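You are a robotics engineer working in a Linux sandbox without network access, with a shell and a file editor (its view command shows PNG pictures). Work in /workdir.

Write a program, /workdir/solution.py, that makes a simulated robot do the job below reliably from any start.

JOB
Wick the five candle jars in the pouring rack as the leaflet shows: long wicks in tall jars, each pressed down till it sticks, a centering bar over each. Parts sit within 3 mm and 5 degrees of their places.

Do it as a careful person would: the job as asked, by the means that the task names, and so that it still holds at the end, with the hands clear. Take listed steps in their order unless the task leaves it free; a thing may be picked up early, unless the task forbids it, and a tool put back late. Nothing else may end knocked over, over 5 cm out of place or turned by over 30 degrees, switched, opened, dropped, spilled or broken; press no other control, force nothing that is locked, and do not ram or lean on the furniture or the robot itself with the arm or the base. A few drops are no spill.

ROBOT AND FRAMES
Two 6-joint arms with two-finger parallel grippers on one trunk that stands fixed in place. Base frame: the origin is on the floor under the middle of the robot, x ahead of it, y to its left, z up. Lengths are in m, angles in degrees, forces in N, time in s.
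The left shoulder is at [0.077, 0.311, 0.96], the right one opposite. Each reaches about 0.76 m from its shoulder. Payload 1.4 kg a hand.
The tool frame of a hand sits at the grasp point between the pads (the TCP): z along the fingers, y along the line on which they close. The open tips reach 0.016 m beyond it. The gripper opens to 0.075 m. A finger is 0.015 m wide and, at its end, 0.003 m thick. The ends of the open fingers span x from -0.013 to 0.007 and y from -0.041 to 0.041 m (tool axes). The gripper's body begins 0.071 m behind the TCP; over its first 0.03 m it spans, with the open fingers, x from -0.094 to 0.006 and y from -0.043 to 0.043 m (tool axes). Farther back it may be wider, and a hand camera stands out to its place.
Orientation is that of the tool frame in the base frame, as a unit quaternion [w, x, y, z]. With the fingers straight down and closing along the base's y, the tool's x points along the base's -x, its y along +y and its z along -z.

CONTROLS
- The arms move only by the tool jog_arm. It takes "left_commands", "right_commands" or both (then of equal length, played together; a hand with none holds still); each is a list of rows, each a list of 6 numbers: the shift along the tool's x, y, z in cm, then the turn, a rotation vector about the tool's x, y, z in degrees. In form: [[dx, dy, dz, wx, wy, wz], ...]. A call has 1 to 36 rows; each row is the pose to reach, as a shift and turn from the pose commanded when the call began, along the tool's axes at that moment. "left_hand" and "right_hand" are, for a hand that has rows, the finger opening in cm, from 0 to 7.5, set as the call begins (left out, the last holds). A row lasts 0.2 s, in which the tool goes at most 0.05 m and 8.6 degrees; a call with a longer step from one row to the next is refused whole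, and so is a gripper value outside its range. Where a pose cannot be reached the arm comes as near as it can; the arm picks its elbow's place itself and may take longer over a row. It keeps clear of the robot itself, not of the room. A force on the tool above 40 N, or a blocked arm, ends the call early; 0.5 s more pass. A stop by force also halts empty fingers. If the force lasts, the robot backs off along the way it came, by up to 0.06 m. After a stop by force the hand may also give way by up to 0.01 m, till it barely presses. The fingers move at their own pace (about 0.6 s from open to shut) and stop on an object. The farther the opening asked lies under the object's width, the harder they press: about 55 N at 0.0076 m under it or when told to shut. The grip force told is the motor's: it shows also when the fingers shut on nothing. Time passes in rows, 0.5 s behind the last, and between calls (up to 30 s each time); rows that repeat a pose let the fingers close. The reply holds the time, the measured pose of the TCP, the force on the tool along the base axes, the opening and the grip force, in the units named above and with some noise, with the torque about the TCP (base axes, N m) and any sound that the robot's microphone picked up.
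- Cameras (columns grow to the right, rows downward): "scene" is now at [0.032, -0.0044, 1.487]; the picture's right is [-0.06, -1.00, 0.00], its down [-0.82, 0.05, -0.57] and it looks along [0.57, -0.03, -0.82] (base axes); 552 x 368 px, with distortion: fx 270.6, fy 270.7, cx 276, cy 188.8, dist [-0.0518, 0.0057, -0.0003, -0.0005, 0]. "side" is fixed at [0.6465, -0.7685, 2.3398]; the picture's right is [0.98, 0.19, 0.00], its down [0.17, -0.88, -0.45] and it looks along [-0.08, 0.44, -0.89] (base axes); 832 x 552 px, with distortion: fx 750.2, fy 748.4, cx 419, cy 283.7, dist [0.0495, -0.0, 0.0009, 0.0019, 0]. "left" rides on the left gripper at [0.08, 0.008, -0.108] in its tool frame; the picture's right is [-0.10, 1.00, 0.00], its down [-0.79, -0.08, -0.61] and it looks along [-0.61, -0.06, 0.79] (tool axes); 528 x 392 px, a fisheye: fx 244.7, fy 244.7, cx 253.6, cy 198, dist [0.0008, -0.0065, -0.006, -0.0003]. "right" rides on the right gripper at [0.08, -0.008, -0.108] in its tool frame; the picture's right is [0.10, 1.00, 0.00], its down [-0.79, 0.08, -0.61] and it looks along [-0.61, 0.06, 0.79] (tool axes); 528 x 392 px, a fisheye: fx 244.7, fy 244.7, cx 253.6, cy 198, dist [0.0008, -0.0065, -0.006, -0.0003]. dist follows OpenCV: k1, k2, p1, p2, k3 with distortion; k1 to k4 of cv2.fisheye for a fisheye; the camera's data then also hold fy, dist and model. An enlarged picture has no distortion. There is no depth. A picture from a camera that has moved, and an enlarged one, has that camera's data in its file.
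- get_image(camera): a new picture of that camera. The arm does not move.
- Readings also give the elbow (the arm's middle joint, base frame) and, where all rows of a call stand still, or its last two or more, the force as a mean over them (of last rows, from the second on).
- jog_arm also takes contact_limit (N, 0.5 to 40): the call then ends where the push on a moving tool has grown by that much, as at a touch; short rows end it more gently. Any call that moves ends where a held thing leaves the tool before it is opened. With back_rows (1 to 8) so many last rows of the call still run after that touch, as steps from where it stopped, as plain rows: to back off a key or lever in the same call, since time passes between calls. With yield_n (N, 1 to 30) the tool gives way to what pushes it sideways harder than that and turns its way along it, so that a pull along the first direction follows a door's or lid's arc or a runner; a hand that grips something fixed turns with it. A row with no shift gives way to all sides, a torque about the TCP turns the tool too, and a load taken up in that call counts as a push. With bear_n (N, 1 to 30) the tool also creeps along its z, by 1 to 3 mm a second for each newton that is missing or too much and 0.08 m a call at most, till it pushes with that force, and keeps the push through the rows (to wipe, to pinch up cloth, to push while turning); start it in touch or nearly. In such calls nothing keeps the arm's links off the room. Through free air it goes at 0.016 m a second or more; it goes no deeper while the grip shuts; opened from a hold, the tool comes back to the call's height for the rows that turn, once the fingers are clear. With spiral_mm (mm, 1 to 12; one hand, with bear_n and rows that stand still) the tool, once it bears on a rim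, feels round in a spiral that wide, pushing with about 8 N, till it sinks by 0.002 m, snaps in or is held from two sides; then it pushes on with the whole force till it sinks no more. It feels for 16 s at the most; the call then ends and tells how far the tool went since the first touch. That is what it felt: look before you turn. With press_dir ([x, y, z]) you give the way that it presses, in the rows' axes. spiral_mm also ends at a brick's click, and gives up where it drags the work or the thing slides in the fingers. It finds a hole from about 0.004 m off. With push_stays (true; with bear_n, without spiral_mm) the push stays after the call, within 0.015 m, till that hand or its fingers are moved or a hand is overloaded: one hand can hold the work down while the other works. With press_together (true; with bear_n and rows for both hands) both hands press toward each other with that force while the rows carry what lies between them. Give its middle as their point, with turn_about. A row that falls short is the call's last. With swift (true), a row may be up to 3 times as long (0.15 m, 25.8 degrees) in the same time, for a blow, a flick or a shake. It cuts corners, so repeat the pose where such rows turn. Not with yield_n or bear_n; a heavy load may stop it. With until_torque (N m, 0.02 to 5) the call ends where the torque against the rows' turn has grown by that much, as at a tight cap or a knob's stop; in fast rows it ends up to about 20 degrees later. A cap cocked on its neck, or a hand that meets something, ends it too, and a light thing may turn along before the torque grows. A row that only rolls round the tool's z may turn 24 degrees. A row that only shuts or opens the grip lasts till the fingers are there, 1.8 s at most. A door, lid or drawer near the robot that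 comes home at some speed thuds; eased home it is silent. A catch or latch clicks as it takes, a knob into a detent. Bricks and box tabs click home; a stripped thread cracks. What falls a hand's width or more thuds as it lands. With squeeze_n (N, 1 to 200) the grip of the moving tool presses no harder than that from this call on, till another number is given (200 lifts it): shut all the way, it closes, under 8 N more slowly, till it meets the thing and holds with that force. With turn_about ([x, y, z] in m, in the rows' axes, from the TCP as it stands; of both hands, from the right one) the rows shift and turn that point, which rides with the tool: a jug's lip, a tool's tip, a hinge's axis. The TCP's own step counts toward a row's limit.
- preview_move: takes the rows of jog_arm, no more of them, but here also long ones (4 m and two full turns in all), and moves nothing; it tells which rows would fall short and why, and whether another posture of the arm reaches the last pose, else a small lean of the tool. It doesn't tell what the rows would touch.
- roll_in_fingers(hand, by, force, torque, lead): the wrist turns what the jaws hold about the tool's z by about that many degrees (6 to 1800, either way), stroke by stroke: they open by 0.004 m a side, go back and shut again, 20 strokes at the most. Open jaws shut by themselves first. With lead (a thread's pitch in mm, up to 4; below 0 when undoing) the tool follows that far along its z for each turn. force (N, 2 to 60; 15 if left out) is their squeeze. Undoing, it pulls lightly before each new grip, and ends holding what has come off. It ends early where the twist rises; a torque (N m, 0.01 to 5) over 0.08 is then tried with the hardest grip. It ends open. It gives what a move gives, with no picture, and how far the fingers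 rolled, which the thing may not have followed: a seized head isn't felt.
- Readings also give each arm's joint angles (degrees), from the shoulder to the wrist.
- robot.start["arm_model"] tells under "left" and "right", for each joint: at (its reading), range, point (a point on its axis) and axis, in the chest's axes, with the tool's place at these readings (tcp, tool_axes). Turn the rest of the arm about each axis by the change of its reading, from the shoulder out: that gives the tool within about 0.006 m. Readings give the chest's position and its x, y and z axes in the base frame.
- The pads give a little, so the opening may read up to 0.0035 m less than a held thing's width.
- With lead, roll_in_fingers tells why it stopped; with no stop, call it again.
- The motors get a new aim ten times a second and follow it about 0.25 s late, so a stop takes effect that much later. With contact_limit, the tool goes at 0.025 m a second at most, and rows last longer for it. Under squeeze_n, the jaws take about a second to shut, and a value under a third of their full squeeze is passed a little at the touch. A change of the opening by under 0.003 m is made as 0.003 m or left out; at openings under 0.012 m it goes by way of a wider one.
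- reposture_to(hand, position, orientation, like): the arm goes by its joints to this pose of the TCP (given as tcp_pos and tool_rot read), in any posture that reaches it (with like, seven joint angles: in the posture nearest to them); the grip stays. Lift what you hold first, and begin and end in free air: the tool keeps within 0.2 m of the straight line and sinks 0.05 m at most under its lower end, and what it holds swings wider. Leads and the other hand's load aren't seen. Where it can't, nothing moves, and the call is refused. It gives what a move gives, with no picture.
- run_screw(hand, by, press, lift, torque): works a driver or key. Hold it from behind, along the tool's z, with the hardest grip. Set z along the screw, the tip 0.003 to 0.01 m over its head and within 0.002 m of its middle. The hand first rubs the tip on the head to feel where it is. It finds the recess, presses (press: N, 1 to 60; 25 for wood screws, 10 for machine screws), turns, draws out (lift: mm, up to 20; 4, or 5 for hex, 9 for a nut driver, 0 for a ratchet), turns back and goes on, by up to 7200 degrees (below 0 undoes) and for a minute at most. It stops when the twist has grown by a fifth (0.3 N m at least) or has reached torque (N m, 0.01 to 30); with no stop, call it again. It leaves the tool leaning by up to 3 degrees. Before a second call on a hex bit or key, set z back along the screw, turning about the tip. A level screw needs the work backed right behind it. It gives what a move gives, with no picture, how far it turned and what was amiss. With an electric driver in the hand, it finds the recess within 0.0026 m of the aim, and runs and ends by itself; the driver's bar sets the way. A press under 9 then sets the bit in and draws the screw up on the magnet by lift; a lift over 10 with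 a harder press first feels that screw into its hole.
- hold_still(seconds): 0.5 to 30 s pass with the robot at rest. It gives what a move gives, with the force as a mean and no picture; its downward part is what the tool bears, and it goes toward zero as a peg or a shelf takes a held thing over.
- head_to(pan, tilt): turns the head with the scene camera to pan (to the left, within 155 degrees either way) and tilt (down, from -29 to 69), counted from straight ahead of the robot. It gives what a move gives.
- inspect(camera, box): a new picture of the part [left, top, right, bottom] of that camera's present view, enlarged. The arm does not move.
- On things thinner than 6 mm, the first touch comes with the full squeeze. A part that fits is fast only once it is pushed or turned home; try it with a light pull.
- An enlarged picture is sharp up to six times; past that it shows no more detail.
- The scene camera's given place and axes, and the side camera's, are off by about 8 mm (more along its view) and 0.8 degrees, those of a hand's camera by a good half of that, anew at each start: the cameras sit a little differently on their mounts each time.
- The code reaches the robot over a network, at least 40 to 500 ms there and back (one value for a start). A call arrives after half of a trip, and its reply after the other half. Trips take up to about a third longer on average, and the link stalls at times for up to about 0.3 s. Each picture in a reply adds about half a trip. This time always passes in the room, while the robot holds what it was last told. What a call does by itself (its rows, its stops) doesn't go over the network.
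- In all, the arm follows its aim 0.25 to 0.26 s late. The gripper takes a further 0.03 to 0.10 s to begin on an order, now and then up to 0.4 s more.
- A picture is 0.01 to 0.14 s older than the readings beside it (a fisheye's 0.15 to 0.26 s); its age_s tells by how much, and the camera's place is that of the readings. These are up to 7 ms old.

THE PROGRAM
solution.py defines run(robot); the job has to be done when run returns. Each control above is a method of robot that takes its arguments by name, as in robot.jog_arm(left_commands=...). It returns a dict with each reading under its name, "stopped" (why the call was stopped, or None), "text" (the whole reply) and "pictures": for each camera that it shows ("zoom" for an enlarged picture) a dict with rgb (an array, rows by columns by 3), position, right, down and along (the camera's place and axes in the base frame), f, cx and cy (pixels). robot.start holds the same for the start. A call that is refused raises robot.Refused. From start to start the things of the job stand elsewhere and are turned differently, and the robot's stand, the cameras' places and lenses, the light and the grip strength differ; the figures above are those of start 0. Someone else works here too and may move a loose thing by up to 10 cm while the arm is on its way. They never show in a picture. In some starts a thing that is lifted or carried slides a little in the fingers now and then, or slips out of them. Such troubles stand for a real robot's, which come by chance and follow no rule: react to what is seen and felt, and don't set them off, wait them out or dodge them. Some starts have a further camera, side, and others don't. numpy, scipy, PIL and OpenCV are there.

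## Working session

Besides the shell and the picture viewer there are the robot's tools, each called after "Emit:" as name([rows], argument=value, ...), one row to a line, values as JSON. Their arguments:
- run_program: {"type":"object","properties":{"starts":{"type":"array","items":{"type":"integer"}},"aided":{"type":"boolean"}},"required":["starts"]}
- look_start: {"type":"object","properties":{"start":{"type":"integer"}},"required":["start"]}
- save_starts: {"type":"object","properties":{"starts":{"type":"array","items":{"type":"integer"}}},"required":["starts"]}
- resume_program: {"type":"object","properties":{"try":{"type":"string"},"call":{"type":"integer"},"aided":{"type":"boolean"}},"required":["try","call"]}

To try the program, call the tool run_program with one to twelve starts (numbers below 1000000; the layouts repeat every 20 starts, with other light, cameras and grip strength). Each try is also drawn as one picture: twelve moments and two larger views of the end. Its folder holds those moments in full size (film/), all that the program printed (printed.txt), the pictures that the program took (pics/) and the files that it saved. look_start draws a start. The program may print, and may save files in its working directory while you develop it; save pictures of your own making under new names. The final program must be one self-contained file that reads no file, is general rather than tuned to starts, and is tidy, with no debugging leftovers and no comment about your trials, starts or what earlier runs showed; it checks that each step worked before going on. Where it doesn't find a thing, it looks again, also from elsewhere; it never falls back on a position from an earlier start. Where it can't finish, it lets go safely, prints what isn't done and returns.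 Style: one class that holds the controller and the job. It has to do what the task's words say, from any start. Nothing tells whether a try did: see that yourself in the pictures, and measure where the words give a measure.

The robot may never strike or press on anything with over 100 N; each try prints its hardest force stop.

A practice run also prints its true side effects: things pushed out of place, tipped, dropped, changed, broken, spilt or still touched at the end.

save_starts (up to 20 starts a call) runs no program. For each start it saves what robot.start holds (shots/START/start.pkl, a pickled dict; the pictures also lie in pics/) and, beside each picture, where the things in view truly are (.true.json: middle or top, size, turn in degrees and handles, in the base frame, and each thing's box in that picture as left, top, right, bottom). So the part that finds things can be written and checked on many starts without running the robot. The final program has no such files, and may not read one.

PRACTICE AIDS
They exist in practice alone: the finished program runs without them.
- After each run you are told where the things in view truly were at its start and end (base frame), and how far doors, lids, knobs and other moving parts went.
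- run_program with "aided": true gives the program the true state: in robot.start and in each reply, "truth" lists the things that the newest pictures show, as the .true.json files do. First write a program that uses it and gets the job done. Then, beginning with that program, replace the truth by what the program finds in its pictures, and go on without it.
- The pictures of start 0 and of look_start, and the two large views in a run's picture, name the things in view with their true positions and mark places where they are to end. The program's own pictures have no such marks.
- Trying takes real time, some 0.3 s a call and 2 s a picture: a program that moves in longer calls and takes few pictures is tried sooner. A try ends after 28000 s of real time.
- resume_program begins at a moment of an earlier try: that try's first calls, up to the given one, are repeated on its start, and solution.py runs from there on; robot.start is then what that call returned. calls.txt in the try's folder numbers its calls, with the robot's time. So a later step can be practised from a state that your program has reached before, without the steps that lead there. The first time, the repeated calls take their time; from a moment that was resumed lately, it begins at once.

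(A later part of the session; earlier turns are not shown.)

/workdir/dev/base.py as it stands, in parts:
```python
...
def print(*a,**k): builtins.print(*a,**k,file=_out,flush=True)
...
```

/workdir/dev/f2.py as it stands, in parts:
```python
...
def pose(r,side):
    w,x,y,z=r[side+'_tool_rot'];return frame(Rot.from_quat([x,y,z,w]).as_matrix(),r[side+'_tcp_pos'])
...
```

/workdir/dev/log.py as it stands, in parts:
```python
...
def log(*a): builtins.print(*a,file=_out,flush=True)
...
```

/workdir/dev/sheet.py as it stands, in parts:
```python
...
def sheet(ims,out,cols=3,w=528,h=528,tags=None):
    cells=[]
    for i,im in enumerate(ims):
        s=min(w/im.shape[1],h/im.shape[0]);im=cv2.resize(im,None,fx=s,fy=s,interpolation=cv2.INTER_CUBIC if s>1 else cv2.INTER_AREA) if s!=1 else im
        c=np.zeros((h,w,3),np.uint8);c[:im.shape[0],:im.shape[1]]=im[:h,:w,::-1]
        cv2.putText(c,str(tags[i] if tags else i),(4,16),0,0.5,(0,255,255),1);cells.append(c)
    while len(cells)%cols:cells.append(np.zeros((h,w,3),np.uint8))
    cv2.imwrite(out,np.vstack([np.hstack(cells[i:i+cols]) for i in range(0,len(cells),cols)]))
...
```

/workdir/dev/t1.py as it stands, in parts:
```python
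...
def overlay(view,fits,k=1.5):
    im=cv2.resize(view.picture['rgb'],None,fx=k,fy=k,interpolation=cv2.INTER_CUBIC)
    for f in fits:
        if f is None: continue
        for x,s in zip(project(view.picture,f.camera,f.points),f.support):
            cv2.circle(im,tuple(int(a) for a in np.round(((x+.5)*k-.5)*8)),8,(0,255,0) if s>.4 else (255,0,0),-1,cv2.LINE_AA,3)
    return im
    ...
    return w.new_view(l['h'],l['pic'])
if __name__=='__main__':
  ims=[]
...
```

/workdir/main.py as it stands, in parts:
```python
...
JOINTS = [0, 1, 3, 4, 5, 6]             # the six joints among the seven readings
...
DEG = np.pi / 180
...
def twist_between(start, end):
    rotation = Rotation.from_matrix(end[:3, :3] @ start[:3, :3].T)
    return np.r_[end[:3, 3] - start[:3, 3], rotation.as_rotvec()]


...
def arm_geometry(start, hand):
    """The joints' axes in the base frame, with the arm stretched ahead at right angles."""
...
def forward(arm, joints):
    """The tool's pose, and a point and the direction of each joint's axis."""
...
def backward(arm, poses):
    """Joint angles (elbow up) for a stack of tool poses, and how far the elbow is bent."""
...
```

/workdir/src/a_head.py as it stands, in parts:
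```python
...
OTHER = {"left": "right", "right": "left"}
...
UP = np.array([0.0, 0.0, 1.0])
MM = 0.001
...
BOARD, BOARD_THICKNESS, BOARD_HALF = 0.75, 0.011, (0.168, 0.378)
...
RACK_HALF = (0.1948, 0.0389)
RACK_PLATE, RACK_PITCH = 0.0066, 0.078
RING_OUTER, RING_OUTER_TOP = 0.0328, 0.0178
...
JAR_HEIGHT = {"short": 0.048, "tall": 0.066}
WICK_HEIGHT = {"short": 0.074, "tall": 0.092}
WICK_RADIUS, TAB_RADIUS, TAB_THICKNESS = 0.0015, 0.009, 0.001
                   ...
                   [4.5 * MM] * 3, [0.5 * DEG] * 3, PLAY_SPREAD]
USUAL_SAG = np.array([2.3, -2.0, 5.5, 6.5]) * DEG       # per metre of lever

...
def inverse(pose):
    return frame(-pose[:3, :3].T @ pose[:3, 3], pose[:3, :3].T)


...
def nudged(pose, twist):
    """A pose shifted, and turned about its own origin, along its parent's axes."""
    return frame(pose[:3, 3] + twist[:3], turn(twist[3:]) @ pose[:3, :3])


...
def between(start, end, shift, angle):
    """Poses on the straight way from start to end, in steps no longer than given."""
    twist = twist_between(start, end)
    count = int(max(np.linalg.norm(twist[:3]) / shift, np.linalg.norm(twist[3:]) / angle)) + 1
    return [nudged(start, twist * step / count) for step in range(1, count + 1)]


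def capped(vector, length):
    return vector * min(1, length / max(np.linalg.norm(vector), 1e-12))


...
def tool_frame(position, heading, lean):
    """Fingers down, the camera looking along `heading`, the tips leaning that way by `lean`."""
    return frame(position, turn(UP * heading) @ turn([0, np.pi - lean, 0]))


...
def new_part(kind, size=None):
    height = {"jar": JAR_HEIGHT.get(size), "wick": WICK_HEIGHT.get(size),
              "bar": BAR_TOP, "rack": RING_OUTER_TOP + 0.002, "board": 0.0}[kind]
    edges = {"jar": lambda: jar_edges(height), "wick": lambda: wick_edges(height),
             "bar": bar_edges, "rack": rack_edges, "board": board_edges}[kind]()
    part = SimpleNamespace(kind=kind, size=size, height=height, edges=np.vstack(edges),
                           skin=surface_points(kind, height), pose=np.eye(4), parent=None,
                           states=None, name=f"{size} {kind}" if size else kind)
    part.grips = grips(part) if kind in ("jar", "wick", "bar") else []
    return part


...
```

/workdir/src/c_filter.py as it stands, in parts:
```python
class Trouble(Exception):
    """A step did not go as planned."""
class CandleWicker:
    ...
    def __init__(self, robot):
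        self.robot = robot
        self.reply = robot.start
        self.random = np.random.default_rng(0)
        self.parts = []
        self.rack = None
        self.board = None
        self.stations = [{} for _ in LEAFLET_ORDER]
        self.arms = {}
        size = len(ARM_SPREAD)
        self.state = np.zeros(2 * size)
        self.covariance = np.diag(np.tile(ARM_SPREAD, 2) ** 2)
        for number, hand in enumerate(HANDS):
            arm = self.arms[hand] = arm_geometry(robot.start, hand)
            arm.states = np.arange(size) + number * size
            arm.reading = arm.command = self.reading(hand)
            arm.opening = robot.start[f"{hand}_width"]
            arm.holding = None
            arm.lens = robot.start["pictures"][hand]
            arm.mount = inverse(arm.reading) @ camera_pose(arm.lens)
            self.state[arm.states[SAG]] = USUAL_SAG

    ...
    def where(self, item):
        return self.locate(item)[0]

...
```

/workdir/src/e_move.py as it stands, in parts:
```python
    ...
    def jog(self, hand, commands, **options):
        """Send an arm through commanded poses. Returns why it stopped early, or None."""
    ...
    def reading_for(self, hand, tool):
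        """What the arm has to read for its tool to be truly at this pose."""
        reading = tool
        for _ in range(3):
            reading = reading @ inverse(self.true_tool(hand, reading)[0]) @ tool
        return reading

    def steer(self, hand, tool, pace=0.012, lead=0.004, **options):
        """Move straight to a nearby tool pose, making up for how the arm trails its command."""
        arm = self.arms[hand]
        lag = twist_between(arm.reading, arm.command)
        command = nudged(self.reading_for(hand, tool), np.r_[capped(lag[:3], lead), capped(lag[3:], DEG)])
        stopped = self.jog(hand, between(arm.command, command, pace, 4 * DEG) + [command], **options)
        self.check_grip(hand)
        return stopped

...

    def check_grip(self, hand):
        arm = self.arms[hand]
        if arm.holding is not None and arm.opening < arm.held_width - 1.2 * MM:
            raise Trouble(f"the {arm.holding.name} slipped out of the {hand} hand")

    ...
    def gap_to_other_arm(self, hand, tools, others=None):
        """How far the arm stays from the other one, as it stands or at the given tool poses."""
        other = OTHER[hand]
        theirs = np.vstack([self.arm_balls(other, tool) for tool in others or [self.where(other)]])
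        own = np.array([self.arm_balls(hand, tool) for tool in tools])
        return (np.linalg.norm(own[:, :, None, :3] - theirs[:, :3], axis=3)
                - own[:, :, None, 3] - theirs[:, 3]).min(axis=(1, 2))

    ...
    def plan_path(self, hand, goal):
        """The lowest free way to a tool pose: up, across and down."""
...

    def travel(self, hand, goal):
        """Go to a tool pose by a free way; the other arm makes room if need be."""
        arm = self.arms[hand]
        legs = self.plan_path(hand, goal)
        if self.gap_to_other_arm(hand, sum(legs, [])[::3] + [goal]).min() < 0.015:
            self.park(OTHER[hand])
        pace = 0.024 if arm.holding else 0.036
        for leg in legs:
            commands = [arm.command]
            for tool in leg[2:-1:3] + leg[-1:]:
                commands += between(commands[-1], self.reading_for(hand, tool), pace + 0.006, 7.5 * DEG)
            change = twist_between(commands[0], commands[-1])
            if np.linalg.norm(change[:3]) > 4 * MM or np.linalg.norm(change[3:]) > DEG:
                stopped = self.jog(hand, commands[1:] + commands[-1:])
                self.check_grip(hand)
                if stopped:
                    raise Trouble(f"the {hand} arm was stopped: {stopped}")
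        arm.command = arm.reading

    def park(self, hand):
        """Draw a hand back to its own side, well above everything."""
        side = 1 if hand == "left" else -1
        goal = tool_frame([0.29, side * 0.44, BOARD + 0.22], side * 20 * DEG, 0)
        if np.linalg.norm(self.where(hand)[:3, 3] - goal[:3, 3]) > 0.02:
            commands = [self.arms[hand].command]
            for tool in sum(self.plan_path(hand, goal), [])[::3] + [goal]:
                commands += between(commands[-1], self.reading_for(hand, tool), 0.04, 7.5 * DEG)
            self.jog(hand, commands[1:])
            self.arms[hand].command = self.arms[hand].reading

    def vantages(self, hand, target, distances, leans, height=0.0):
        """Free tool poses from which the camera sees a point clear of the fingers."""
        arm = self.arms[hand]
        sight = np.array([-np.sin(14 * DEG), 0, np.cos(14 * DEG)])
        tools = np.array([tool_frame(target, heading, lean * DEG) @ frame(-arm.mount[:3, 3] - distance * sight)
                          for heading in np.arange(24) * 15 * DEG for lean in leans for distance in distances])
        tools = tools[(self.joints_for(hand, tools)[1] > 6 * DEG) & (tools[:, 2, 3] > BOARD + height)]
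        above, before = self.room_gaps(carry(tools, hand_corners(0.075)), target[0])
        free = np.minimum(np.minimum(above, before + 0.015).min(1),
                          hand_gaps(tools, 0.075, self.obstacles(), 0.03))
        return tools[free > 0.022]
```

```bash
cd /workdir && export OMP_NUM_THREADS=1; grep -E "refused|spot|Trace|Error|Trouble" runs/009_start1?/out.txt | cut -c1-200; cat > dev/t7.py <<'E'
import sys;sys.path[:0]=['dev','.']
from t1 import *
np.set_printoptions(precision=1)
for run in sys.argv[1:]:
    st=pickle.load(open(f'runs/{run}/start.pkl','rb'));R=pickle.load(open(f'runs/{run}/follow.pkl','rb'));a=arm_geometry(st,'left');print(run)
    for k in '01':
        g=lambda t:[r for r in R if r['tag']==k+t];lag=lambda r:twist_between(r['cmd'],r['read'])[:3]*1000
        if not g('hold'):continue
        print('posture',g('hold')[0]['q'],g('hold')[0]['read'][:3,3]*1000)
        for t in('hold','zero','dith0.7_12','dith0.45_12','dith0.7_24'):print(t,*[lag(r) for r in g(t)])
        d=np.array([lag(r) for r in g('down')])
        for i in range(3):print('down','xyz'[i],' '.join(f'{x:4.1f}' for x in d[:,i]))
        d=np.array([twist_between(r['goal'],r['read'])[:3]*1000 for r in g('servo')])
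        for i in range(3):print('servo','xyz'[i],' '.join(f'{x:4.1f}' for x in d[:,i]))
E
python3 dev/t7.py 009_start11 009_start13
```

```text
runs/009_start11/out.txt:spot [ 0.26 -0.01  0.75] 0.37323757870099017
runs/009_start11/out.txt:spot [ 0.26 -0.2   0.75] 0.5399913730979542
runs/009_start13/out.txt:spot [0.35 0.08 0.75] 0.36735089215811034
runs/009_start13/out.txt:spot [ 0.35 -0.13  0.75] 0.5215287281020186
009_start11
posture [58.6, 32.9, 0.0, 86.2, 57.8, 87.2, -0.7] [249.5 -24.6 872.5]
hold [-0.1  0.4 -2. ] [-0.2  0.4 -1.9] [-0.2  0.4 -1.9] [-0.3  0.4 -1.9]
zero [-0.3  0.4 -1.9] [-0.3  0.4 -1.9] [-0.3  0.5 -1.9] [-0.3  0.5 -1.9] [-0.3  0.5 -1.9] [-0.4  0.5 -1.9]
dith0.7_12 [-0.7  0.2 -0.7] [-0.3 -0.1 -0.7] [-0.   0.6 -1.2] [-0.2 -0.9  1. ] [-0.7  0.3  1.2]
dith0.45_12 [-0.4  0.5 -0.7] [-0.6 -0.8  1.2] [-0.7  0.   0.6] [-0.7  0.1 -0.3] [-0.4 -0.5  0.6]
dith0.7_24 [-0.4  0.7 -0.8] [-0.3  0.9 -1.3] [-0.1  0.6 -0.7] [-0.7  0.9 -0.9] [ 0.2 -0.2  0.7]
down x  0.3 -0.1 -0.0  0.5  0.5 -0.1 -0.2  0.5  0.2  0.1 -0.4 -0.5 -0.0 -0.3 -0.3 -0.6 -0.4 -0.4 -0.4 -0.7 -0.5 -1.2 -1.0 -1.0 -1.0 -1.0 -0.6 -1.0
down y -0.5 -0.6  0.2  0.0 -0.5 -0.1 -0.3 -1.0 -1.0 -1.0 -0.5 -0.4 -0.6  0.3 -2.0 -0.9 -0.6 -0.5 -0.4 -0.1 -0.5  0.3  0.0 -0.4 -0.4 -0.7 -0.4 -0.1
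down z  1.7  1.0  1.6  2.4  3.0  2.5  2.3  2.4  2.3  3.3  3.0  4.0  3.5  2.6  1.3  0.5  0.9  0.4  1.4  0.5  1.3  0.8  0.9  2.0  1.2  2.0  3.0  2.2
servo x -1.3 -1.3 -1.3 -0.2  0.4  0.0 -0.8 -0.4 -0.7  0.0  0.5  0.7 -0.3 -0.3 -0.4 -0.2 -0.3 -0.3  1.2  1.2
servo y -0.7 -0.2 -0.2  0.1  0.2  0.6  0.9  0.7  0.5 -0.8 -0.8 -0.8  0.3  0.3  0.6  0.4  0.2  0.2 -1.6 -1.2
servo z  2.1  1.1  1.1  0.3 -1.9 -1.9 -1.5 -0.8 -0.3  1.0  1.1  1.1 -0.2 -0.2 -0.2 -0.1  0.0  0.0  1.4  1.6
posture [69.4, 47.5, 0.0, 60.9, 42.6, 88.0, -0.7] [ 246.4 -211.   885.9]
hold [0.1 1.7 1.4] [0.1 1.6 1.4] [0.1 1.6 1.5] [0.1 1.5 1.5]
zero [0.1 1.5 1.5] [0.1 1.5 1.5] [0.1 1.5 1.5] [0.1 1.4 1.5] [0.1 1.4 1.5] [0.1 1.4 1.5]
dith0.7_12 [0.4 0.4 1.1] [ 0.4  1.8 -3.3] [-1.1 -0.  -0.5] [-0.2  0.7 -4.1] [-0.3  0.8 -1.9]
dith0.45_12 [0.7 0.3 1.9] [-1.  -0.4 -1.9] [-0.4 -0.7  2. ] [-0.5 -0.8  0.3] [ 0.9 -1.3  1. ]
dith0.7_24 [-0.4 -0.  -1.1] [-0.6  1.3 -2.9] [-0.8 -0.9  0.9] [ 0.3 -0.1  1.5] [-0.2  0.7 -1.9]
down x -0.2 -0.1 -0.2  0.7 -0.0  0.4  0.5 -0.1 -0.1 -1.1 -0.0 -0.1 -0.0 -0.2 -0.1 -1.2 -0.3 -1.2 -0.6 -0.6  0.3  0.7 -0.0 -0.0 -0.0 -1.0 -0.7 -0.4
down y  0.7  0.6  0.2  0.3 -0.2 -0.5 -0.7 -1.1 -1.1 -0.9 -0.6 -0.3 -0.5 -0.5 -0.5 -0.5 -0.0 -0.3 -0.3 -0.3 -0.2 -0.4 -0.1 -0.1 -0.4  0.1  0.1 -0.3
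down z -0.7  0.1  1.4  1.3  1.6  1.9  2.8  3.1  4.1  2.2  3.7  2.7  3.4  3.9  1.7  0.5 -0.0 -0.0 -0.2  0.3  0.8  1.9  1.2  1.4  2.3  0.6  1.4  1.6
servo x -2.3 -1.2 -0.7 -0.4 -0.3 -0.5  1.2  0.9  0.0 -0.1 -0.1  0.3  0.5  0.7  0.5  0.4  0.0  0.0  0.9  0.3
servo y -1.5 -1.3 -0.3 -0.1 -0.1 -0.2 -0.6 -0.7  0.7  0.6  0.4  0.6 -0.1 -0.2  0.8 -0.2 -0.4 -0.4  0.1 -0.1
servo z  2.1  1.8  0.1 -0.1  0.0  0.1  1.0  0.6 -1.4 -1.5 -1.5 -0.6  0.3  0.5  0.3  2.0  1.9  2.1  1.0  1.2
009_start13
posture [39.1, 29.7, 0.0, 90.2, 54.7, 90.9, 3.5] [348.5  65.3 875.5]
hold [ 0.4 -0.9  1.7] [ 0.4 -0.8  1.7] [ 0.4 -0.8  1.7] [ 0.4 -0.7  1.6]
zero [ 0.4 -0.7  1.6] [ 0.3 -0.7  1.6] [ 0.3 -0.7  1.5] [ 0.3 -0.6  1.5] [ 0.3 -0.6  1.5] [-0.3 -0.2  1.5]
dith0.7_12 [ 0.4  0.4 -0.4] [ 0.   0.4 -0.5] [-0.2 -0.2  0.8] [ 0.2  0.2 -0.5] [ 0.2  1.3 -0.9]
dith0.45_12 [-0.8  0.9  0.1] [0.  0.1 0.2] [-0.1  0.8 -0.3] [-1.   0.5 -0.9] [0.3 0.  0.5]
dith0.7_24 [-0.4  0.4 -0. ] [ 0.1  0.4 -0.2] [0.4 0.5 0.1] [-0.7  0.9 -0.9] [0.6 0.2 0.2]
down x -0.1 -0.1  0.0 -0.7 -0.1  0.2  0.3  0.8  0.0  0.4  0.5 -0.3  0.3  0.3 -0.2  0.3  0.3  0.4  0.0  0.2  0.4  0.2  0.1  0.1  0.2  1.2  0.1 -0.3
down y  0.1  0.5  0.8  0.0  0.3  0.3  0.2 -0.2  0.6  0.3  0.1  0.5  0.5  0.4  0.2  0.1  0.1  0.1  1.0  0.5  0.1 -0.4 -0.4 -0.1  0.2  0.1  0.2  0.4
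down z  0.1  0.2  0.7  0.8  1.1  1.7  2.6  3.4  2.3  3.2  2.8  1.6  2.2  2.7  1.7  2.4  3.4  3.0  2.6  3.0  2.5  2.5  3.5  3.0  2.3  2.2  2.2  2.5
servo x -2.0 -1.9 -1.4 -1.2 -1.1  0.5  0.5  1.2  1.2  1.1 -1.2 -1.2 -0.4 -0.4  0.4  0.3 -0.1  0.0  0.3  0.5
servo y -1.1 -0.7  0.2  0.1  0.2 -1.0 -1.1  0.6  0.1  0.3  0.8  1.2  0.2  0.4  0.1  0.1 -0.4 -0.4 -0.1  0.4
servo z  2.7  1.2  1.3 -0.1  0.0 -0.1 -0.1 -0.2  0.0 -0.2 -2.8 -2.5 -1.1 -1.1 -0.5 -0.3  0.0  0.0  0.1  1.1
posture [57.9, 41.8, 0.0, 71.4, 36.6, 91.3, 3.8] [ 341.  -146.7  886. ]
hold [0.5 1.5 1.8] [0.5 1.4 1.8] [0.5 1.3 1.9] [0.5 1.2 1.9]
zero [0.5 1.2 1.9] [0.5 1.2 1.9] [0.4 1.2 1.7] [0.4 1.2 1.7] [0.4 1.1 1.7] [0.4 1.1 1.8]
dith0.7_12 [-0.6  0.2 -0.6] [-0.4  0.1  0.5] [0.7 0.3 0.5] [-0.3  0.6  0.7] [-0.2  0.4 -1.2]
dith0.45_12 [-0.6  0.6  0.1] [-0.3  0.9 -1.6] [ 0.3  0.8 -0.2] [ 0.1  0.  -0.6] [ 0.6  0.7 -0.5]
dith0.7_24 [-0.  -0.3  0.5] [-0.2  1.1 -2. ] [-0.7  1.  -1.9] [-0.  1. -1.] [-1.7  0.1 -1.5]
down x -0.3 -0.4 -1.6 -0.3 -0.6 -0.6 -0.1 -0.0  0.2 -0.2 -0.0  0.7 -0.1  0.2 -0.2 -0.4 -0.4  0.3 -0.2  0.4  0.2  0.3  1.0  0.4  0.5 -0.2  0.5  0.5
down y  1.1  0.5 -0.3  0.1  0.5  0.5  0.1 -0.2 -0.5  0.0 -0.4 -0.5 -0.3 -1.1  0.2  0.1 -0.8 -0.4 -0.8 -0.7 -0.2 -0.5 -0.4 -0.9 -1.3 -0.9 -1.1 -1.3
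down z -1.2  0.1  0.6  0.8  0.4  1.5  2.5  3.5  4.1  2.6  3.8  3.9  3.5  4.3 -1.3 -0.3  1.1  0.8  1.9  2.2  1.7  2.7  3.2  3.3  3.4  2.1  3.4  3.5
servo x -3.1 -2.1 -1.5 -0.2 -0.3 -0.3 -0.3 -0.5 -0.4  0.8  0.9  0.2 -1.1  0.7  0.6  0.6 -0.5 -0.6  0.1  0.0
servo y -2.1 -1.1 -0.2  0.3  0.3  0.3  0.0  0.4  0.3 -0.8 -0.8 -0.5  0.0 -0.2  0.0  0.0  0.5  0.5  0.8  0.8
servo z  2.6  1.5  0.6  0.2  0.3  0.3 -2.9 -1.7 -1.7  1.6  1.8  0.6  1.3  1.5 -0.1 -0.2 -1.8 -1.9 -1.6 -1.7
```

```bash
cd /workdir && export OMP_NUM_THREADS=1 && cat > dev/t8.py <<'E'
import sys;sys.path[:0]=['dev','.']
from t1 import *
np.set_printoptions(precision=1)
for run in sys.argv[1:]:
    st=pickle.load(open(f'runs/{run}/start.pkl','rb'));R=pickle.load(open(f'runs/{run}/follow.pkl','rb'));a=arm_geometry(st,'left');print(run)
    X=[];Y=[]
    for r in R:
        q=np.array(r['q'])[JOINTS]*DEG;T,p,ax=forward(a,q);J=np.c_[np.cross(ax,T[:3,3]-p),ax];tau=J@np.r_[r['F'],r['M']];dq=backward(a,r['cmd'][None])[0][0]-q
        X.append(dq);Y.append(tau)
        if r['tag'][1:]=='press' and run==sys.argv[1]:print('cz',round(r['cmd'][2,3]*1000),'read',r['read'][:3,3]*1000,'F',r['F'],'dq',dq/DEG,'tau',tau)
    X=np.array(X);Y=np.array(Y)
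    for j in range(6):
        c=np.polyfit(X[:,j],Y[:,j],1);print(j+1,'kp',c,'res',(np.polyval(c,X[:,j])-Y[:,j]).std().round(2),'dq sd',(X[:,j].std()/DEG).round(2))
E
python3 dev/t8.py 009_start13 009_start11
```

```text
009_start13
cz 781 read [349.4  65.2 783.5] F [0.8, 0.4, -0.3] dq [ 0.1  0.5 -0.3  0.1 -0.   0.2] tau [-0.3  0.1 -0.1 -0.1  0.1 -0.1]
cz 776 read [349.3  65.2 778.8] F [0.6, 0.0, 0.1] dq [ 0.1  0.8 -0.5  0.2 -0.   0.2] tau [-0.2 -0.1 -0.2 -0.1  0.   0. ]
cz 771 read [349.4  64.8 773.5] F [0.1, -0.1, -0.6] dq [ 0.1  0.6 -0.3  0.2 -0.   0.2] tau [ 0.   0.2  0.1 -0.   0.  -0. ]
cz 766 read [349.   65.  768.2] F [-1.9, 0.0, 1.2] dq [ 0.1  0.5 -0.4  0.2 -0.   0.2] tau [ 0.4 -0.1  0.4  0.4 -0.2  0. ]
cz 761 read [349.4  64.6 767.3] F [-0.9, 0.3, 3.4] dq [ 0.1  1.1 -0.2 -0.4 -0.   0.2] tau [ 0.1 -1.  -0.2  0.3 -0.1  0. ]
cz 756 read [349.7  65.  766.8] F [-0.5, 0.3, 6.1] dq [ 0.2  1.6 -0.  -1.2 -0.   0.2] tau [ 0.  -2.  -0.8  0.3 -0.  -0. ]
cz 751 read [349.2  65.1 766. ] F [-1.6, 0.9, 7.9] dq [ 0.1  2.3  0.1 -1.9 -0.   0.2] tau [ 0.1 -2.4 -0.7  0.7 -0.   0. ]
cz 746 read [349.4  65.4 765.5] F [-0.9, 0.9, 12.2] dq [ 0.2  2.9  0.2 -2.7 -0.   0.2] tau [-0.  -3.9 -1.5  0.8  0.  -0. ]
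cz 741 read [349.3  65.  765.2] F [-1.7, 1.9, 12.8] dq [ 0.1  3.5  0.5 -3.6 -0.   0.2] tau [-0.2 -3.9 -1.2  1.   0.   0. ]
cz 736 read [349.4  65.1 764.8] F [-1.9, 1.6, 15.6] dq [ 0.1  4.1  0.5 -4.3 -0.   0.2] tau [-0.  -4.9 -1.7  1.1  0.  -0. ]
cz 741 read [349.4  65.  765.3] F [-1.0, 0.9, 11.1] dq [ 0.1  3.5  0.5 -3.6 -0.   0.1] tau [-0.  -3.5 -1.3  0.7  0.  -0. ]
cz 746 read [349.7  65.2 766.1] F [-0.9, 0.9, 9.5] dq [ 0.2  2.8  0.4 -2.9 -0.   0.2] tau [-0.  -3.  -1.1  0.7  0.  -0.1]
cz 751 read [349.4  64.8 766.5] F [-0.7, 0.5, 7.9] dq [ 0.1  2.2  0.2 -2.1 -0.   0.2] tau [-0.  -2.5 -1.   0.5 -0.   0. ]
cz 756 read [350.   65.5 767. ] F [1.4, -1.7, 3.8] dq [ 0.3  1.6  0.1 -1.4 -0.   0.2] tau [ 0.1 -1.7 -1.4 -0.3 -0.1  0.1]
cz 761 read [349.5  64.8 767.1] F [-0.3, -0.7, 2.9] dq [ 0.1  1.  -0.  -0.6 -0.   0.2] tau [ 0.3 -1.  -0.5  0.1 -0.2  0. ]
cz 766 read [349.5  65.2 767.7] F [0.7, -0.7, -0.5] dq [ 0.2  0.4 -0.2  0.2 -0.   0.2] tau [ 0.   0.  -0.3 -0.2 -0.   0. ]
cz 771 read [348.4  66.3 768.1] F [-0.3, 0.1, -0.2] dq [ 0.2 -0.2 -0.4  0.6 -0.   0.2] tau [0.  0.1 0.2 0.1 0.  0. ]
cz 776 read [347.8  66.9 772.6] F [1.0, 0.0, -0.5] dq [ 0.2 -0.2 -0.7  0.7 -0.   0.2] tau [-0.2  0.1 -0.2 -0.2  0.1 -0. ]
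cz 781 read [346.5  66.7 777.5] F [0.7, 0.3, -1.9] dq [-0.  -0.1 -0.8  0.7 -0.   0.2] tau [-0.2  0.6  0.2 -0.1  0.2 -0.1]
cz 793 read [ 343.1 -149.7  796.9] F [0.7, 0.4, 0.5] dq [ 0.2  0.2  0.5 -0.5  0.4  0.3] tau [-0.4 -0.2 -0.1 -0.   0.1 -0. ]
cz 788 read [ 342.6 -149.3  790.9] F [0.0, -0.2, 0.2] dq [ 0.2  0.2  0.3 -0.3  0.4  0.3] tau [ 0.1 -0.1 -0.1 -0.  -0.  -0. ]
cz 783 read [ 342.7 -150.1  786. ] F [-0.7, 0.1, 0.9] dq [ 0.2  0.1  0.5 -0.5  0.4  0.3] tau [ 0.3 -0.4 -0.1  0.  -0.1  0. ]
cz 778 read [ 342.5 -149.7  782.1] F [-0.1, -0.3, 0.4] dq [ 0.2  0.3  0.4 -0.6  0.4  0.3] tau [ 0.2 -0.2 -0.1 -0.  -0.1 -0. ]
cz 773 read [ 342.4 -149.8  779.6] F [-1.2, 1.9, 3.5] dq [ 0.2  0.5  0.6 -1.   0.4  0.3] tau [ 0.  -1.4 -0.3  0.2 -0.  -0. ]
cz 768 read [ 343.  -150.4  779.6] F [-0.8, 1.6, 4.8] dq [ 0.2  1.1  0.7 -1.5  0.4  0.3] tau [-0.1 -2.  -0.7  0.1  0.  -0. ]
cz 763 read [ 344.  -151.5  779.2] F [-1.3, 1.7, 5.3] dq [ 0.2  1.6  0.9 -1.8  0.4  0.3] tau [ 0.1 -2.2 -0.8  0.1 -0.  -0. ]
cz 758 read [ 344.6 -153.1  779.2] F [-1.4, 1.2, 4.8] dq [ 0.2  2.1  0.9 -1.9  0.4  0.3] tau [ 0.3 -2.  -0.7  0.1 -0.1  0. ]
cz 753 read [ 345.5 -154.1  778.7] F [-1.6, 3.0, 8.5] dq [ 0.2  2.6  1.1 -2.2  0.4  0.3] tau [-0.1 -3.7 -1.3  0.1  0.  -0. ]
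cz 748 read [ 346.8 -157.   778.7] F [-1.9, 2.3, 7.7] dq [ 0.1  3.1  1.2 -2.1  0.4  0.2] tau [ 0.3 -3.3 -1.2  0.2 -0.1 -0. ]
cz 753 read [ 347.  -156.9  778.9] F [-2.2, 3.5, 8.7] dq [ 0.1  2.5  1.1 -1.4  0.4  0.3] tau [-0.  -3.7 -1.2  0.2  0.   0. ]
cz 758 read [ 346.7 -157.1  779.4] F [-1.5, 2.6, 6.2] dq [ 0.1  1.9  0.9 -0.7  0.4  0.3] tau [-0.1 -2.6 -0.9  0.1  0.   0. ]
cz 763 read [ 346.7 -157.1  779.8] F [-1.1, 1.3, 4.8] dq [0.1 1.4 0.8 0.  0.4 0.3] tau [ 0.2 -2.1 -0.9 -0.  -0.  -0. ]
cz 768 read [ 346.7 -157.   780.5] F [-0.3, 1.5, 2.4] dq [0.2 0.8 0.7 0.7 0.4 0.3] tau [-0.3 -1.  -0.2  0.1  0.1 -0. ]
cz 773 read [ 346.5 -156.9  781. ] F [0.7, -0.6, 1.7] dq [0.1 0.3 0.6 1.2 0.4 0.3] tau [-0.1 -1.1 -0.8 -0.4  0.  -0. ]
cz 778 read [ 346.1 -155.5  780.9] F [0.0, 0.4, 0.1] dq [ 0.2 -0.2  0.4  1.5  0.4  0.3] tau [-0.1 -0.1  0.   0.   0.   0. ]
cz 783 read [ 344.2 -152.4  781.2] F [2.5, -1.9, -0.6] dq [ 0.2 -0.6  0.4  1.   0.4  0.3] tau [-0.6 -0.2 -0.9 -0.7  0.2 -0.1]
cz 788 read [ 341.1 -147.7  782.4] F [0.6, 0.3, -0.8] dq [ 0.2 -0.7  0.2  0.1  0.4  0.3] tau [-0.4  0.4  0.2  0.   0.1 -0. ]
cz 793 read [ 341.4 -148.1  787.3] F [-0.7, -0.1, -0.1] dq [ 0.2 -0.9  0.3  0.1  0.4  0.3] tau [ 0.3  0.1  0.1  0.1 -0.1  0. ]
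1 kp [-9. -0.] res 0.22 dq sd 0.13
2 kp [-56.1   0. ] res 0.49 dq sd 0.74
3 kp [-43.  -0.] res 0.56 dq sd 0.39
4 kp [-7.8  0. ] res 0.4 dq sd 0.71
5 kp [-0.6  0. ] res 0.08 dq sd 0.18
6 kp [-2.8  0. ] res 0.03 dq sd 0.16
009_start11
1 kp [-10.  -0.] res 0.24 dq sd 0.14
2 kp [-58.4  -0.1] res 0.5 dq sd 0.93
3 kp [-19.8  -0.1] res 0.72 dq sd 0.39
4 kp [-11.8   0. ] res 0.5 dq sd 0.86
5 kp [-0.2 -0. ] res 0.09 dq sd 0.17
6 kp [-2. -0.] res 0.03 dq sd 0.18
```

```bash
cd /workdir && python3 - <<'E'
import pickle
st=pickle.load(open('runs/009_start11/start.pkl','rb'));seen=set()
for t in st['truth']:
    if t['name'] not in seen:seen.add(t['name']);print(t)
E
grep -A14 "insert" runs/006_start11/out.txt | grep -E "jog|insert" | cut -c1-190 | head -12
```

```text
{'name': 'pouring rack', 'centre': [0.491, 0.02, 0.761], 'size': [0.39, 0.078, 0.02], 'yaw': -99.0, 'tilt': 0, 'foot_top_z': [0.75, 0.771]}
{'name': 'short candle jar', 'centre': [0.518, 0.383, 0.775], 'size': [0.05, 0.05, 0.048], 'yaw': 70.0, 'tilt': 0, 'foot_top_z': [0.751, 0.799]}
{'name': 'centering bar', 'centre': [0.533, -0.237, 0.757], 'size': [0.066, 0.016, 0.013], 'yaw': -43.0, 'tilt': 0, 'foot_top_z': [0.751, 0.764]}
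{'name': 'tall candle jar', 'centre': [0.356, 0.317, 0.783], 'size': [0.05, 0.05, 0.066], 'yaw': -90.0, 'tilt': 0, 'foot_top_z': [0.75, 0.816]}
{'name': 'short wick', 'centre': [0.305, 0.17, 0.787], 'size': [0.018, 0.018, 0.074], 'yaw': -90.0, 'tilt': 0, 'foot_top_z': [0.75, 0.824]}
{'name': 'long wick', 'centre': [0.305, 0.005, 0.796], 'size': [0.018, 0.018, 0.092], 'yaw': -90.0, 'tilt': 0, 'foot_top_z': [0.75, 0.842]}
  insert left short jar 2 [96s]
    jog left n5  t110 at [512.2  378.65 880.64] lag [ -2.13  -0.86 -12.07] [-0.34  1.21  0.4 ] F [-1.0, 0.3, -1.9] w 0.049 33.1 
    jog left n17  t114 at [493.58  17.06 887.08] lag [ 3.99  0.4  -5.33] [-0.07  0.35  0.44] F [-0.2, 0.8, -0.9] w 0.049 33.0 
    jog left n4  t115 at [489.3   18.14 808.43] lag [ -0.3    1.33 -12.59] [0.43 1.52 0.61] F [3.8, -1.0, -0.7] w 0.049 33.2 
    jog right n30  t123 at [ 483.63 -168.74  885.4 ] lag [ 0.76 -4.26  3.6 ] [-0.35 -0.29 -0.93] F [-0.9, -0.5, 1.1] w 0.075 0.1 
  insert left tall jar 1 [213s]
    jog left n3  t183 at [349.86 321.2  853.  ] lag [-1.59  1.07 -3.13] [ 0.11  0.7  -0.24] F [0.5, -0.3, -1.5] w 0.0485 33.1 
    jog left n33  t191 at [500.57  93.78 854.59] lag [-2.34  1.83 -1.29] [ 0.28  0.01 -0.51] F [-1.8, 0.9, -0.7] w 0.0485 33.1 
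    jog left n2  t192 at [501.78  93.65 839.97] lag [-1.28  1.28  0.68] [ 0.4  -0.04 -0.51] F [1.4, 0.1, -0.1] w 0.0485 33.7 
    jog right n19  t197 at [279.81 -23.66 899.49] lag [-2.01 -1.44 -1.58] [-0.2   0.2   0.77] F [0.0, 1.8, -0.2] w 0.075 0.0 
  insert left short wick 2 [324s]
    jog left n4  t252 at [300.88 173.19 894.84] lag [-1.92  0.99 -6.15] [0.39 0.5  0.04] F [-0.1, 0.6, -1.2] w 0.0019 34.2 
```

```bash
cd /workdir && python3 - <<'E'
import re
s=open('src/e_move.py').read()
a=s.index("    def steer(");b=s.index("    def check_grip(")
s=s[:a]+'''    def command_for(self, hand, tool, push=0.0):
        """The command that brings the soft arm to a tool pose, pressing down with `push` N."""
        arm, reading = self.arms[hand], self.reading_for(hand, tool)
        joints = backward(arm, reading[None])[0][0]
        nominal, points, axes = forward(arm, joints)
        force = UP * ((arm.holding.weight if arm.holding else 0) - push)
        torques = (np.cross(nominal[:3, 3] - points, force) * axes).sum(1)
        return forward(arm, joints + torques / STIFFNESS)[0] @ inverse(nominal) @ reading

    def follow(self, hand, commands):
        """Send an arm through commands that should neither stop it nor cost it its load."""
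        stopped = self.jog(hand, commands)
        self.check_grip(hand)
        if stopped:
            raise Trouble(f"the {hand} arm was stopped: {stopped}")

    def steer(self, hand, tool, push=0.0, pace=0.012, rest=0):
        """Move straight to a nearby tool pose. Returns the twist by which it was missed."""
        arm = self.arms[hand]
        command = nudged(self.command_for(hand, tool, push), arm.trim)
        self.follow(hand, between(arm.command, command, pace, 4 * DEG) + [command] * rest)
        return twist_between(self.where(hand), tool)

    def trim_by(self, hand, miss, gains):
        """Add a share of a miss to the correction for the joints' friction."""
        trim = self.arms[hand].trim + miss * gains
        self.arms[hand].trim = np.r_[capped(trim[:3], 0.012), capped(trim[3:], 2 * DEG)]

    def align(self, hand, tool, within, height=1.5 * MM, tries=6):
        """Steer to a tool pose until the hand is within the given distances of it."""
        for _ in range(tries):
            miss = self.steer(hand, tool)
            aside, off, askew = np.linalg.norm(miss[:2]), abs(miss[2]), np.linalg.norm(miss[3:])
            if aside < within and off < height and askew < 0.8 * DEG:
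                return True
            self.trim_by(hand, miss, np.repeat([0.8 if aside > 1.5 * MM else 0.5,
                                                0.7 * (off > 0.7 * height),
                                                0.6 * (askew > 0.5 * DEG)], [2, 1, 3]))
        return False

'''+s[b:]
a=s.index("    def travel(");b=s.index("    def vantages(")
s=s[:a]+'''    def travel(self, hand, goal):
        """Go to a tool pose by a free way; the other arm makes room if need be."""
        legs = self.plan_path(hand, goal)
        if self.gap_to_other_arm(hand, sum(legs, [])[::3] + [goal]).min() < 0.015:
            self.park(OTHER[hand])
        self.run_legs(hand, legs)

    def run_legs(self, hand, legs):
        arm = self.arms[hand]
        pace = 0.03 if arm.holding else 0.042
        for leg in legs:
            change = twist_between(self.where(hand), leg[-1])
            if np.linalg.norm(change[:3]) > 5 * MM or np.linalg.norm(change[3:]) > 1.5 * DEG:
                commands = [arm.command]
                for tool in leg[2:-1:3] + leg[-1:]:
                    commands += between(commands[-1], self.command_for(hand, tool), pace, 7.5 * DEG)
                arm.trim = np.zeros(6)
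                self.follow(hand, commands[1:] + commands[-1:])
                # The robot's own command is never told: draw its estimate towards the readings.
                drift = twist_between(arm.command, self.command_for(hand, self.where(hand)))
                lost = np.linalg.norm(drift[:3]) > 0.012 or np.linalg.norm(drift[3:]) > 2.5 * DEG
                arm.command = nudged(arm.command, drift * (0.9 if lost else 0.2))

    def park(self, hand):
        """Draw a hand back to its own side, well above everything."""
        side = 1 if hand == "left" else -1
        goal = tool_frame([0.29, side * 0.44, BOARD + 0.22], side * 20 * DEG, 0)
        if np.linalg.norm(self.where(hand)[:3, 3] - goal[:3, 3]) > 0.02:
            self.run_legs(hand, self.plan_path(hand, goal))

'''+s[b:]
open('src/e_move.py','w').write(s)
s=open('src/c_filter.py').read()
s=s.replace("            arm.holding = None\n","            arm.holding = None\n            arm.trim = np.zeros(6)\n")
open('src/c_filter.py','w').write(s)
s=open('src/a_head.py').read()
s=s.replace("states=None, name=f\"{size} {kind}\" if size else kind)","states=None, name=f\"{size} {kind}\" if size else kind,\n                           weight=JAR_WEIGHT[size] if kind == \"jar\" else 0.0)")
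s=s.replace('WICK_HEIGHT = {','JAR_WEIGHT = {"short": 1.0, "tall": 1.2}                  # N\nWICK_HEIGHT = {')
s=s.replace("USUAL_SAG =","STIFFNESS = np.array([80, 80, 80, 12, 10, 10])          # of the joints, N m per radian\nUSUAL_SAG =")
s=s.replace("RACK_PLATE, RACK_PITCH = 0.0066","RACK_PLATE, RACK_PITCH = 0.0066")
open('src/a_head.py','w').write(s)
E
grep -n "RACK_PLATE\b" src/a_head.py | head -3; ls runs/006_start11/views | wc -l
```

```text
28:RACK_PLATE, RACK_PITCH = 0.0066, 0.078
285:    edges = block_edges((-RACK_HALF[0], -RACK_HALF[1], 0), (*RACK_HALF, RACK_PLATE), 0.012)
286:    edges = [edge for edge in edges if edge[0, 2] > RACK_PLATE - 1e-6]
86
```

```bash
cd /workdir && export OMP_NUM_THREADS=1 && cat > dev/vw.py <<'E'
import sys;sys.path[:0]=['dev','.']
from t1 import *
def load(run,n):
    d=pickle.load(open(f'runs/{run}/views/{n:04d}.pkl','rb'));d['pic']['rgb']=cv2.imdecode(d['pic']['rgb'],1);return d
if __name__=='__main__':
    run=sys.argv[1];ims=[];raw='raw' in sys.argv
    for n in [int(a) for a in sys.argv[2:] if a!='raw']:
        d=load(run,n);im=overlay(SimpleNamespace(picture=d['pic']),[] if raw else [f for _,_,f in d['fits']],1.5)
        cv2.putText(im,f"{n} {d['hand']}",(5,25),0,.9,(255,255,0),2);ims.append(im)
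    c=min(len(ims),3);k=600 if len(ims)>2 else 790;sheet(ims,'v/a.png',c,k,k)
E
grep -E "view|insert|pick|=====" runs/006_start11/out.txt | awk '{printf "%s ", ($1=="view")? $2 substr($3,1,1) : "\n" $0}' | cut -c1-200; cat dev/sheet.py
```

```text
1r 2r 3r 4r 5r 6r 7r 8r 9l 10l 11l 12l 13l 14l 15l 16l 
===== jar 2 
  pick  short jar [74s] 17l 18l 19l 20l 
  insert left short jar 2 [96s] 21l 22l 23r 24l 25r 26l 27r 28l 29r 30l 31r 32l 33r 34l 35r 36l 37r 
===== jar 1 
  pick  tall jar [188s] 38l 39l 40l 41l 
  insert left tall jar 1 [213s] 42l 43l 44r 45l 46r 47l 48r 49l 50r 51l 52r 53l 54r 55l 56r 57l 58r 
===== wick 2 
  pick  short wick [307s] 59l 60l 61l 62l 
  insert left short wick 2 [324s] 63l 64l 65r 66l 67r 68l 69r 70l 71r 72l 73r 74l 75r 76l 77r 78l 79r 80l 81r 82l 83r 
===== wick 1 
  pick  tall wick [448s] 84l 85l 86l 
    s.pick(m,p) 
  File "solution.py", line 1237, in pick 
import sys,pickle,cv2,numpy as np
def sheet(ims,out,cols=3,w=528,h=528,tags=None):
    cells=[]
    for i,im in enumerate(ims):
        s=min(w/im.shape[1],h/im.shape[0]);im=cv2.resize(im,None,fx=s,fy=s,interpolation=cv2.INTER_CUBIC if s>1 else cv2.INTER_AREA) if s!=1 else im
        c=np.zeros((h,w,3),np.uint8);c[:im.shape[0],:im.shape[1]]=im[:h,:w,::-1]
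        cv2.putText(c,str(tags[i] if tags else i),(4,16),0,0.5,(0,255,255),1);cells.append(c)
    while len(cells)%cols:cells.append(np.zeros((h,w,3),np.uint8))
    cv2.imwrite(out,np.vstack([np.hstack(cells[i:i+cols]) for i in range(0,len(cells),cols)]))
if __name__=='__main__':
    L=pickle.load(open(sys.argv[1],'rb'));idx=[int(a) for a in sys.argv[2:]] or range(len(L))
    sheet([L[i]['pic']['rgb'] for i in idx],'/workdir/v/a.png',tags=[f"{i} {L[i]['tag']}" for i in idx])
```

```bash
cd /workdir && export OMP_NUM_THREADS=1 && python3 dev/vw.py 006_start11 22 23 37 67 68 83
```

```text
(no output)
```

View /workdir/v/a.png

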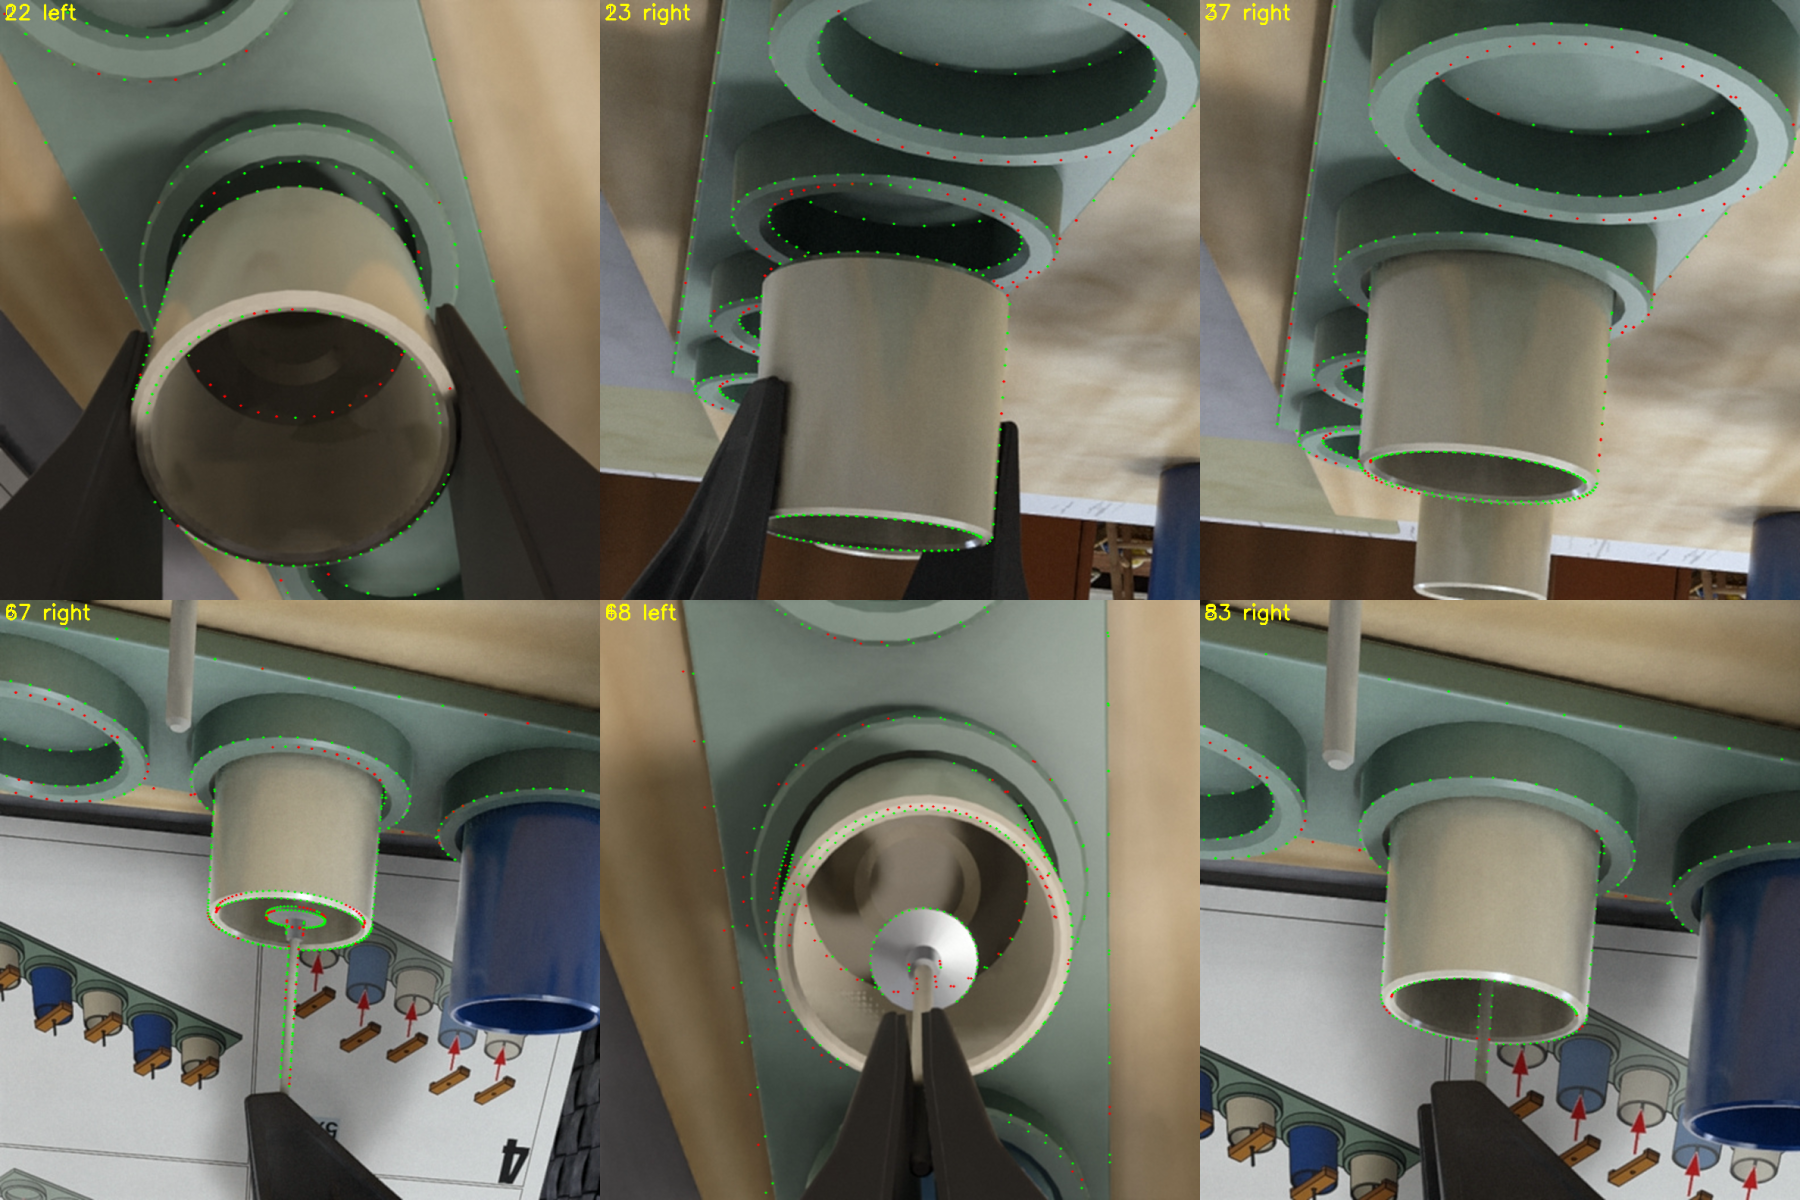

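```bash
cd /workdir && export OMP_NUM_THREADS=1 && cat > dev/vx.py <<'E'
from vw import *
run=sys.argv[1];ims=[]
for spec in sys.argv[2:]:
    n,*box=map(int,spec.split(','));im=load(run,n)['pic']['rgb'].astype(np.float32)
    if box:im=im[box[1]:box[3],box[0]:box[2]]
    im=np.log(cv2.GaussianBlur(im,(0,0),.7)+10);lo,hi=np.percentile(im,[1,99]);ims.append(np.clip((im-lo)/(hi-lo)*255,0,255).astype(np.uint8))
sheet(ims,'v/a.png',min(3,len(ims)),520,520,tags=sys.argv[2:])
E
python3 dev/vx.py 006_start11 17,100,100,430,430 22,150,250,390,400 63,150,140,400,390 68,170,150,400,380 76,170,130,400,380 82,150,120,420,390
```

```text
(no output)
```

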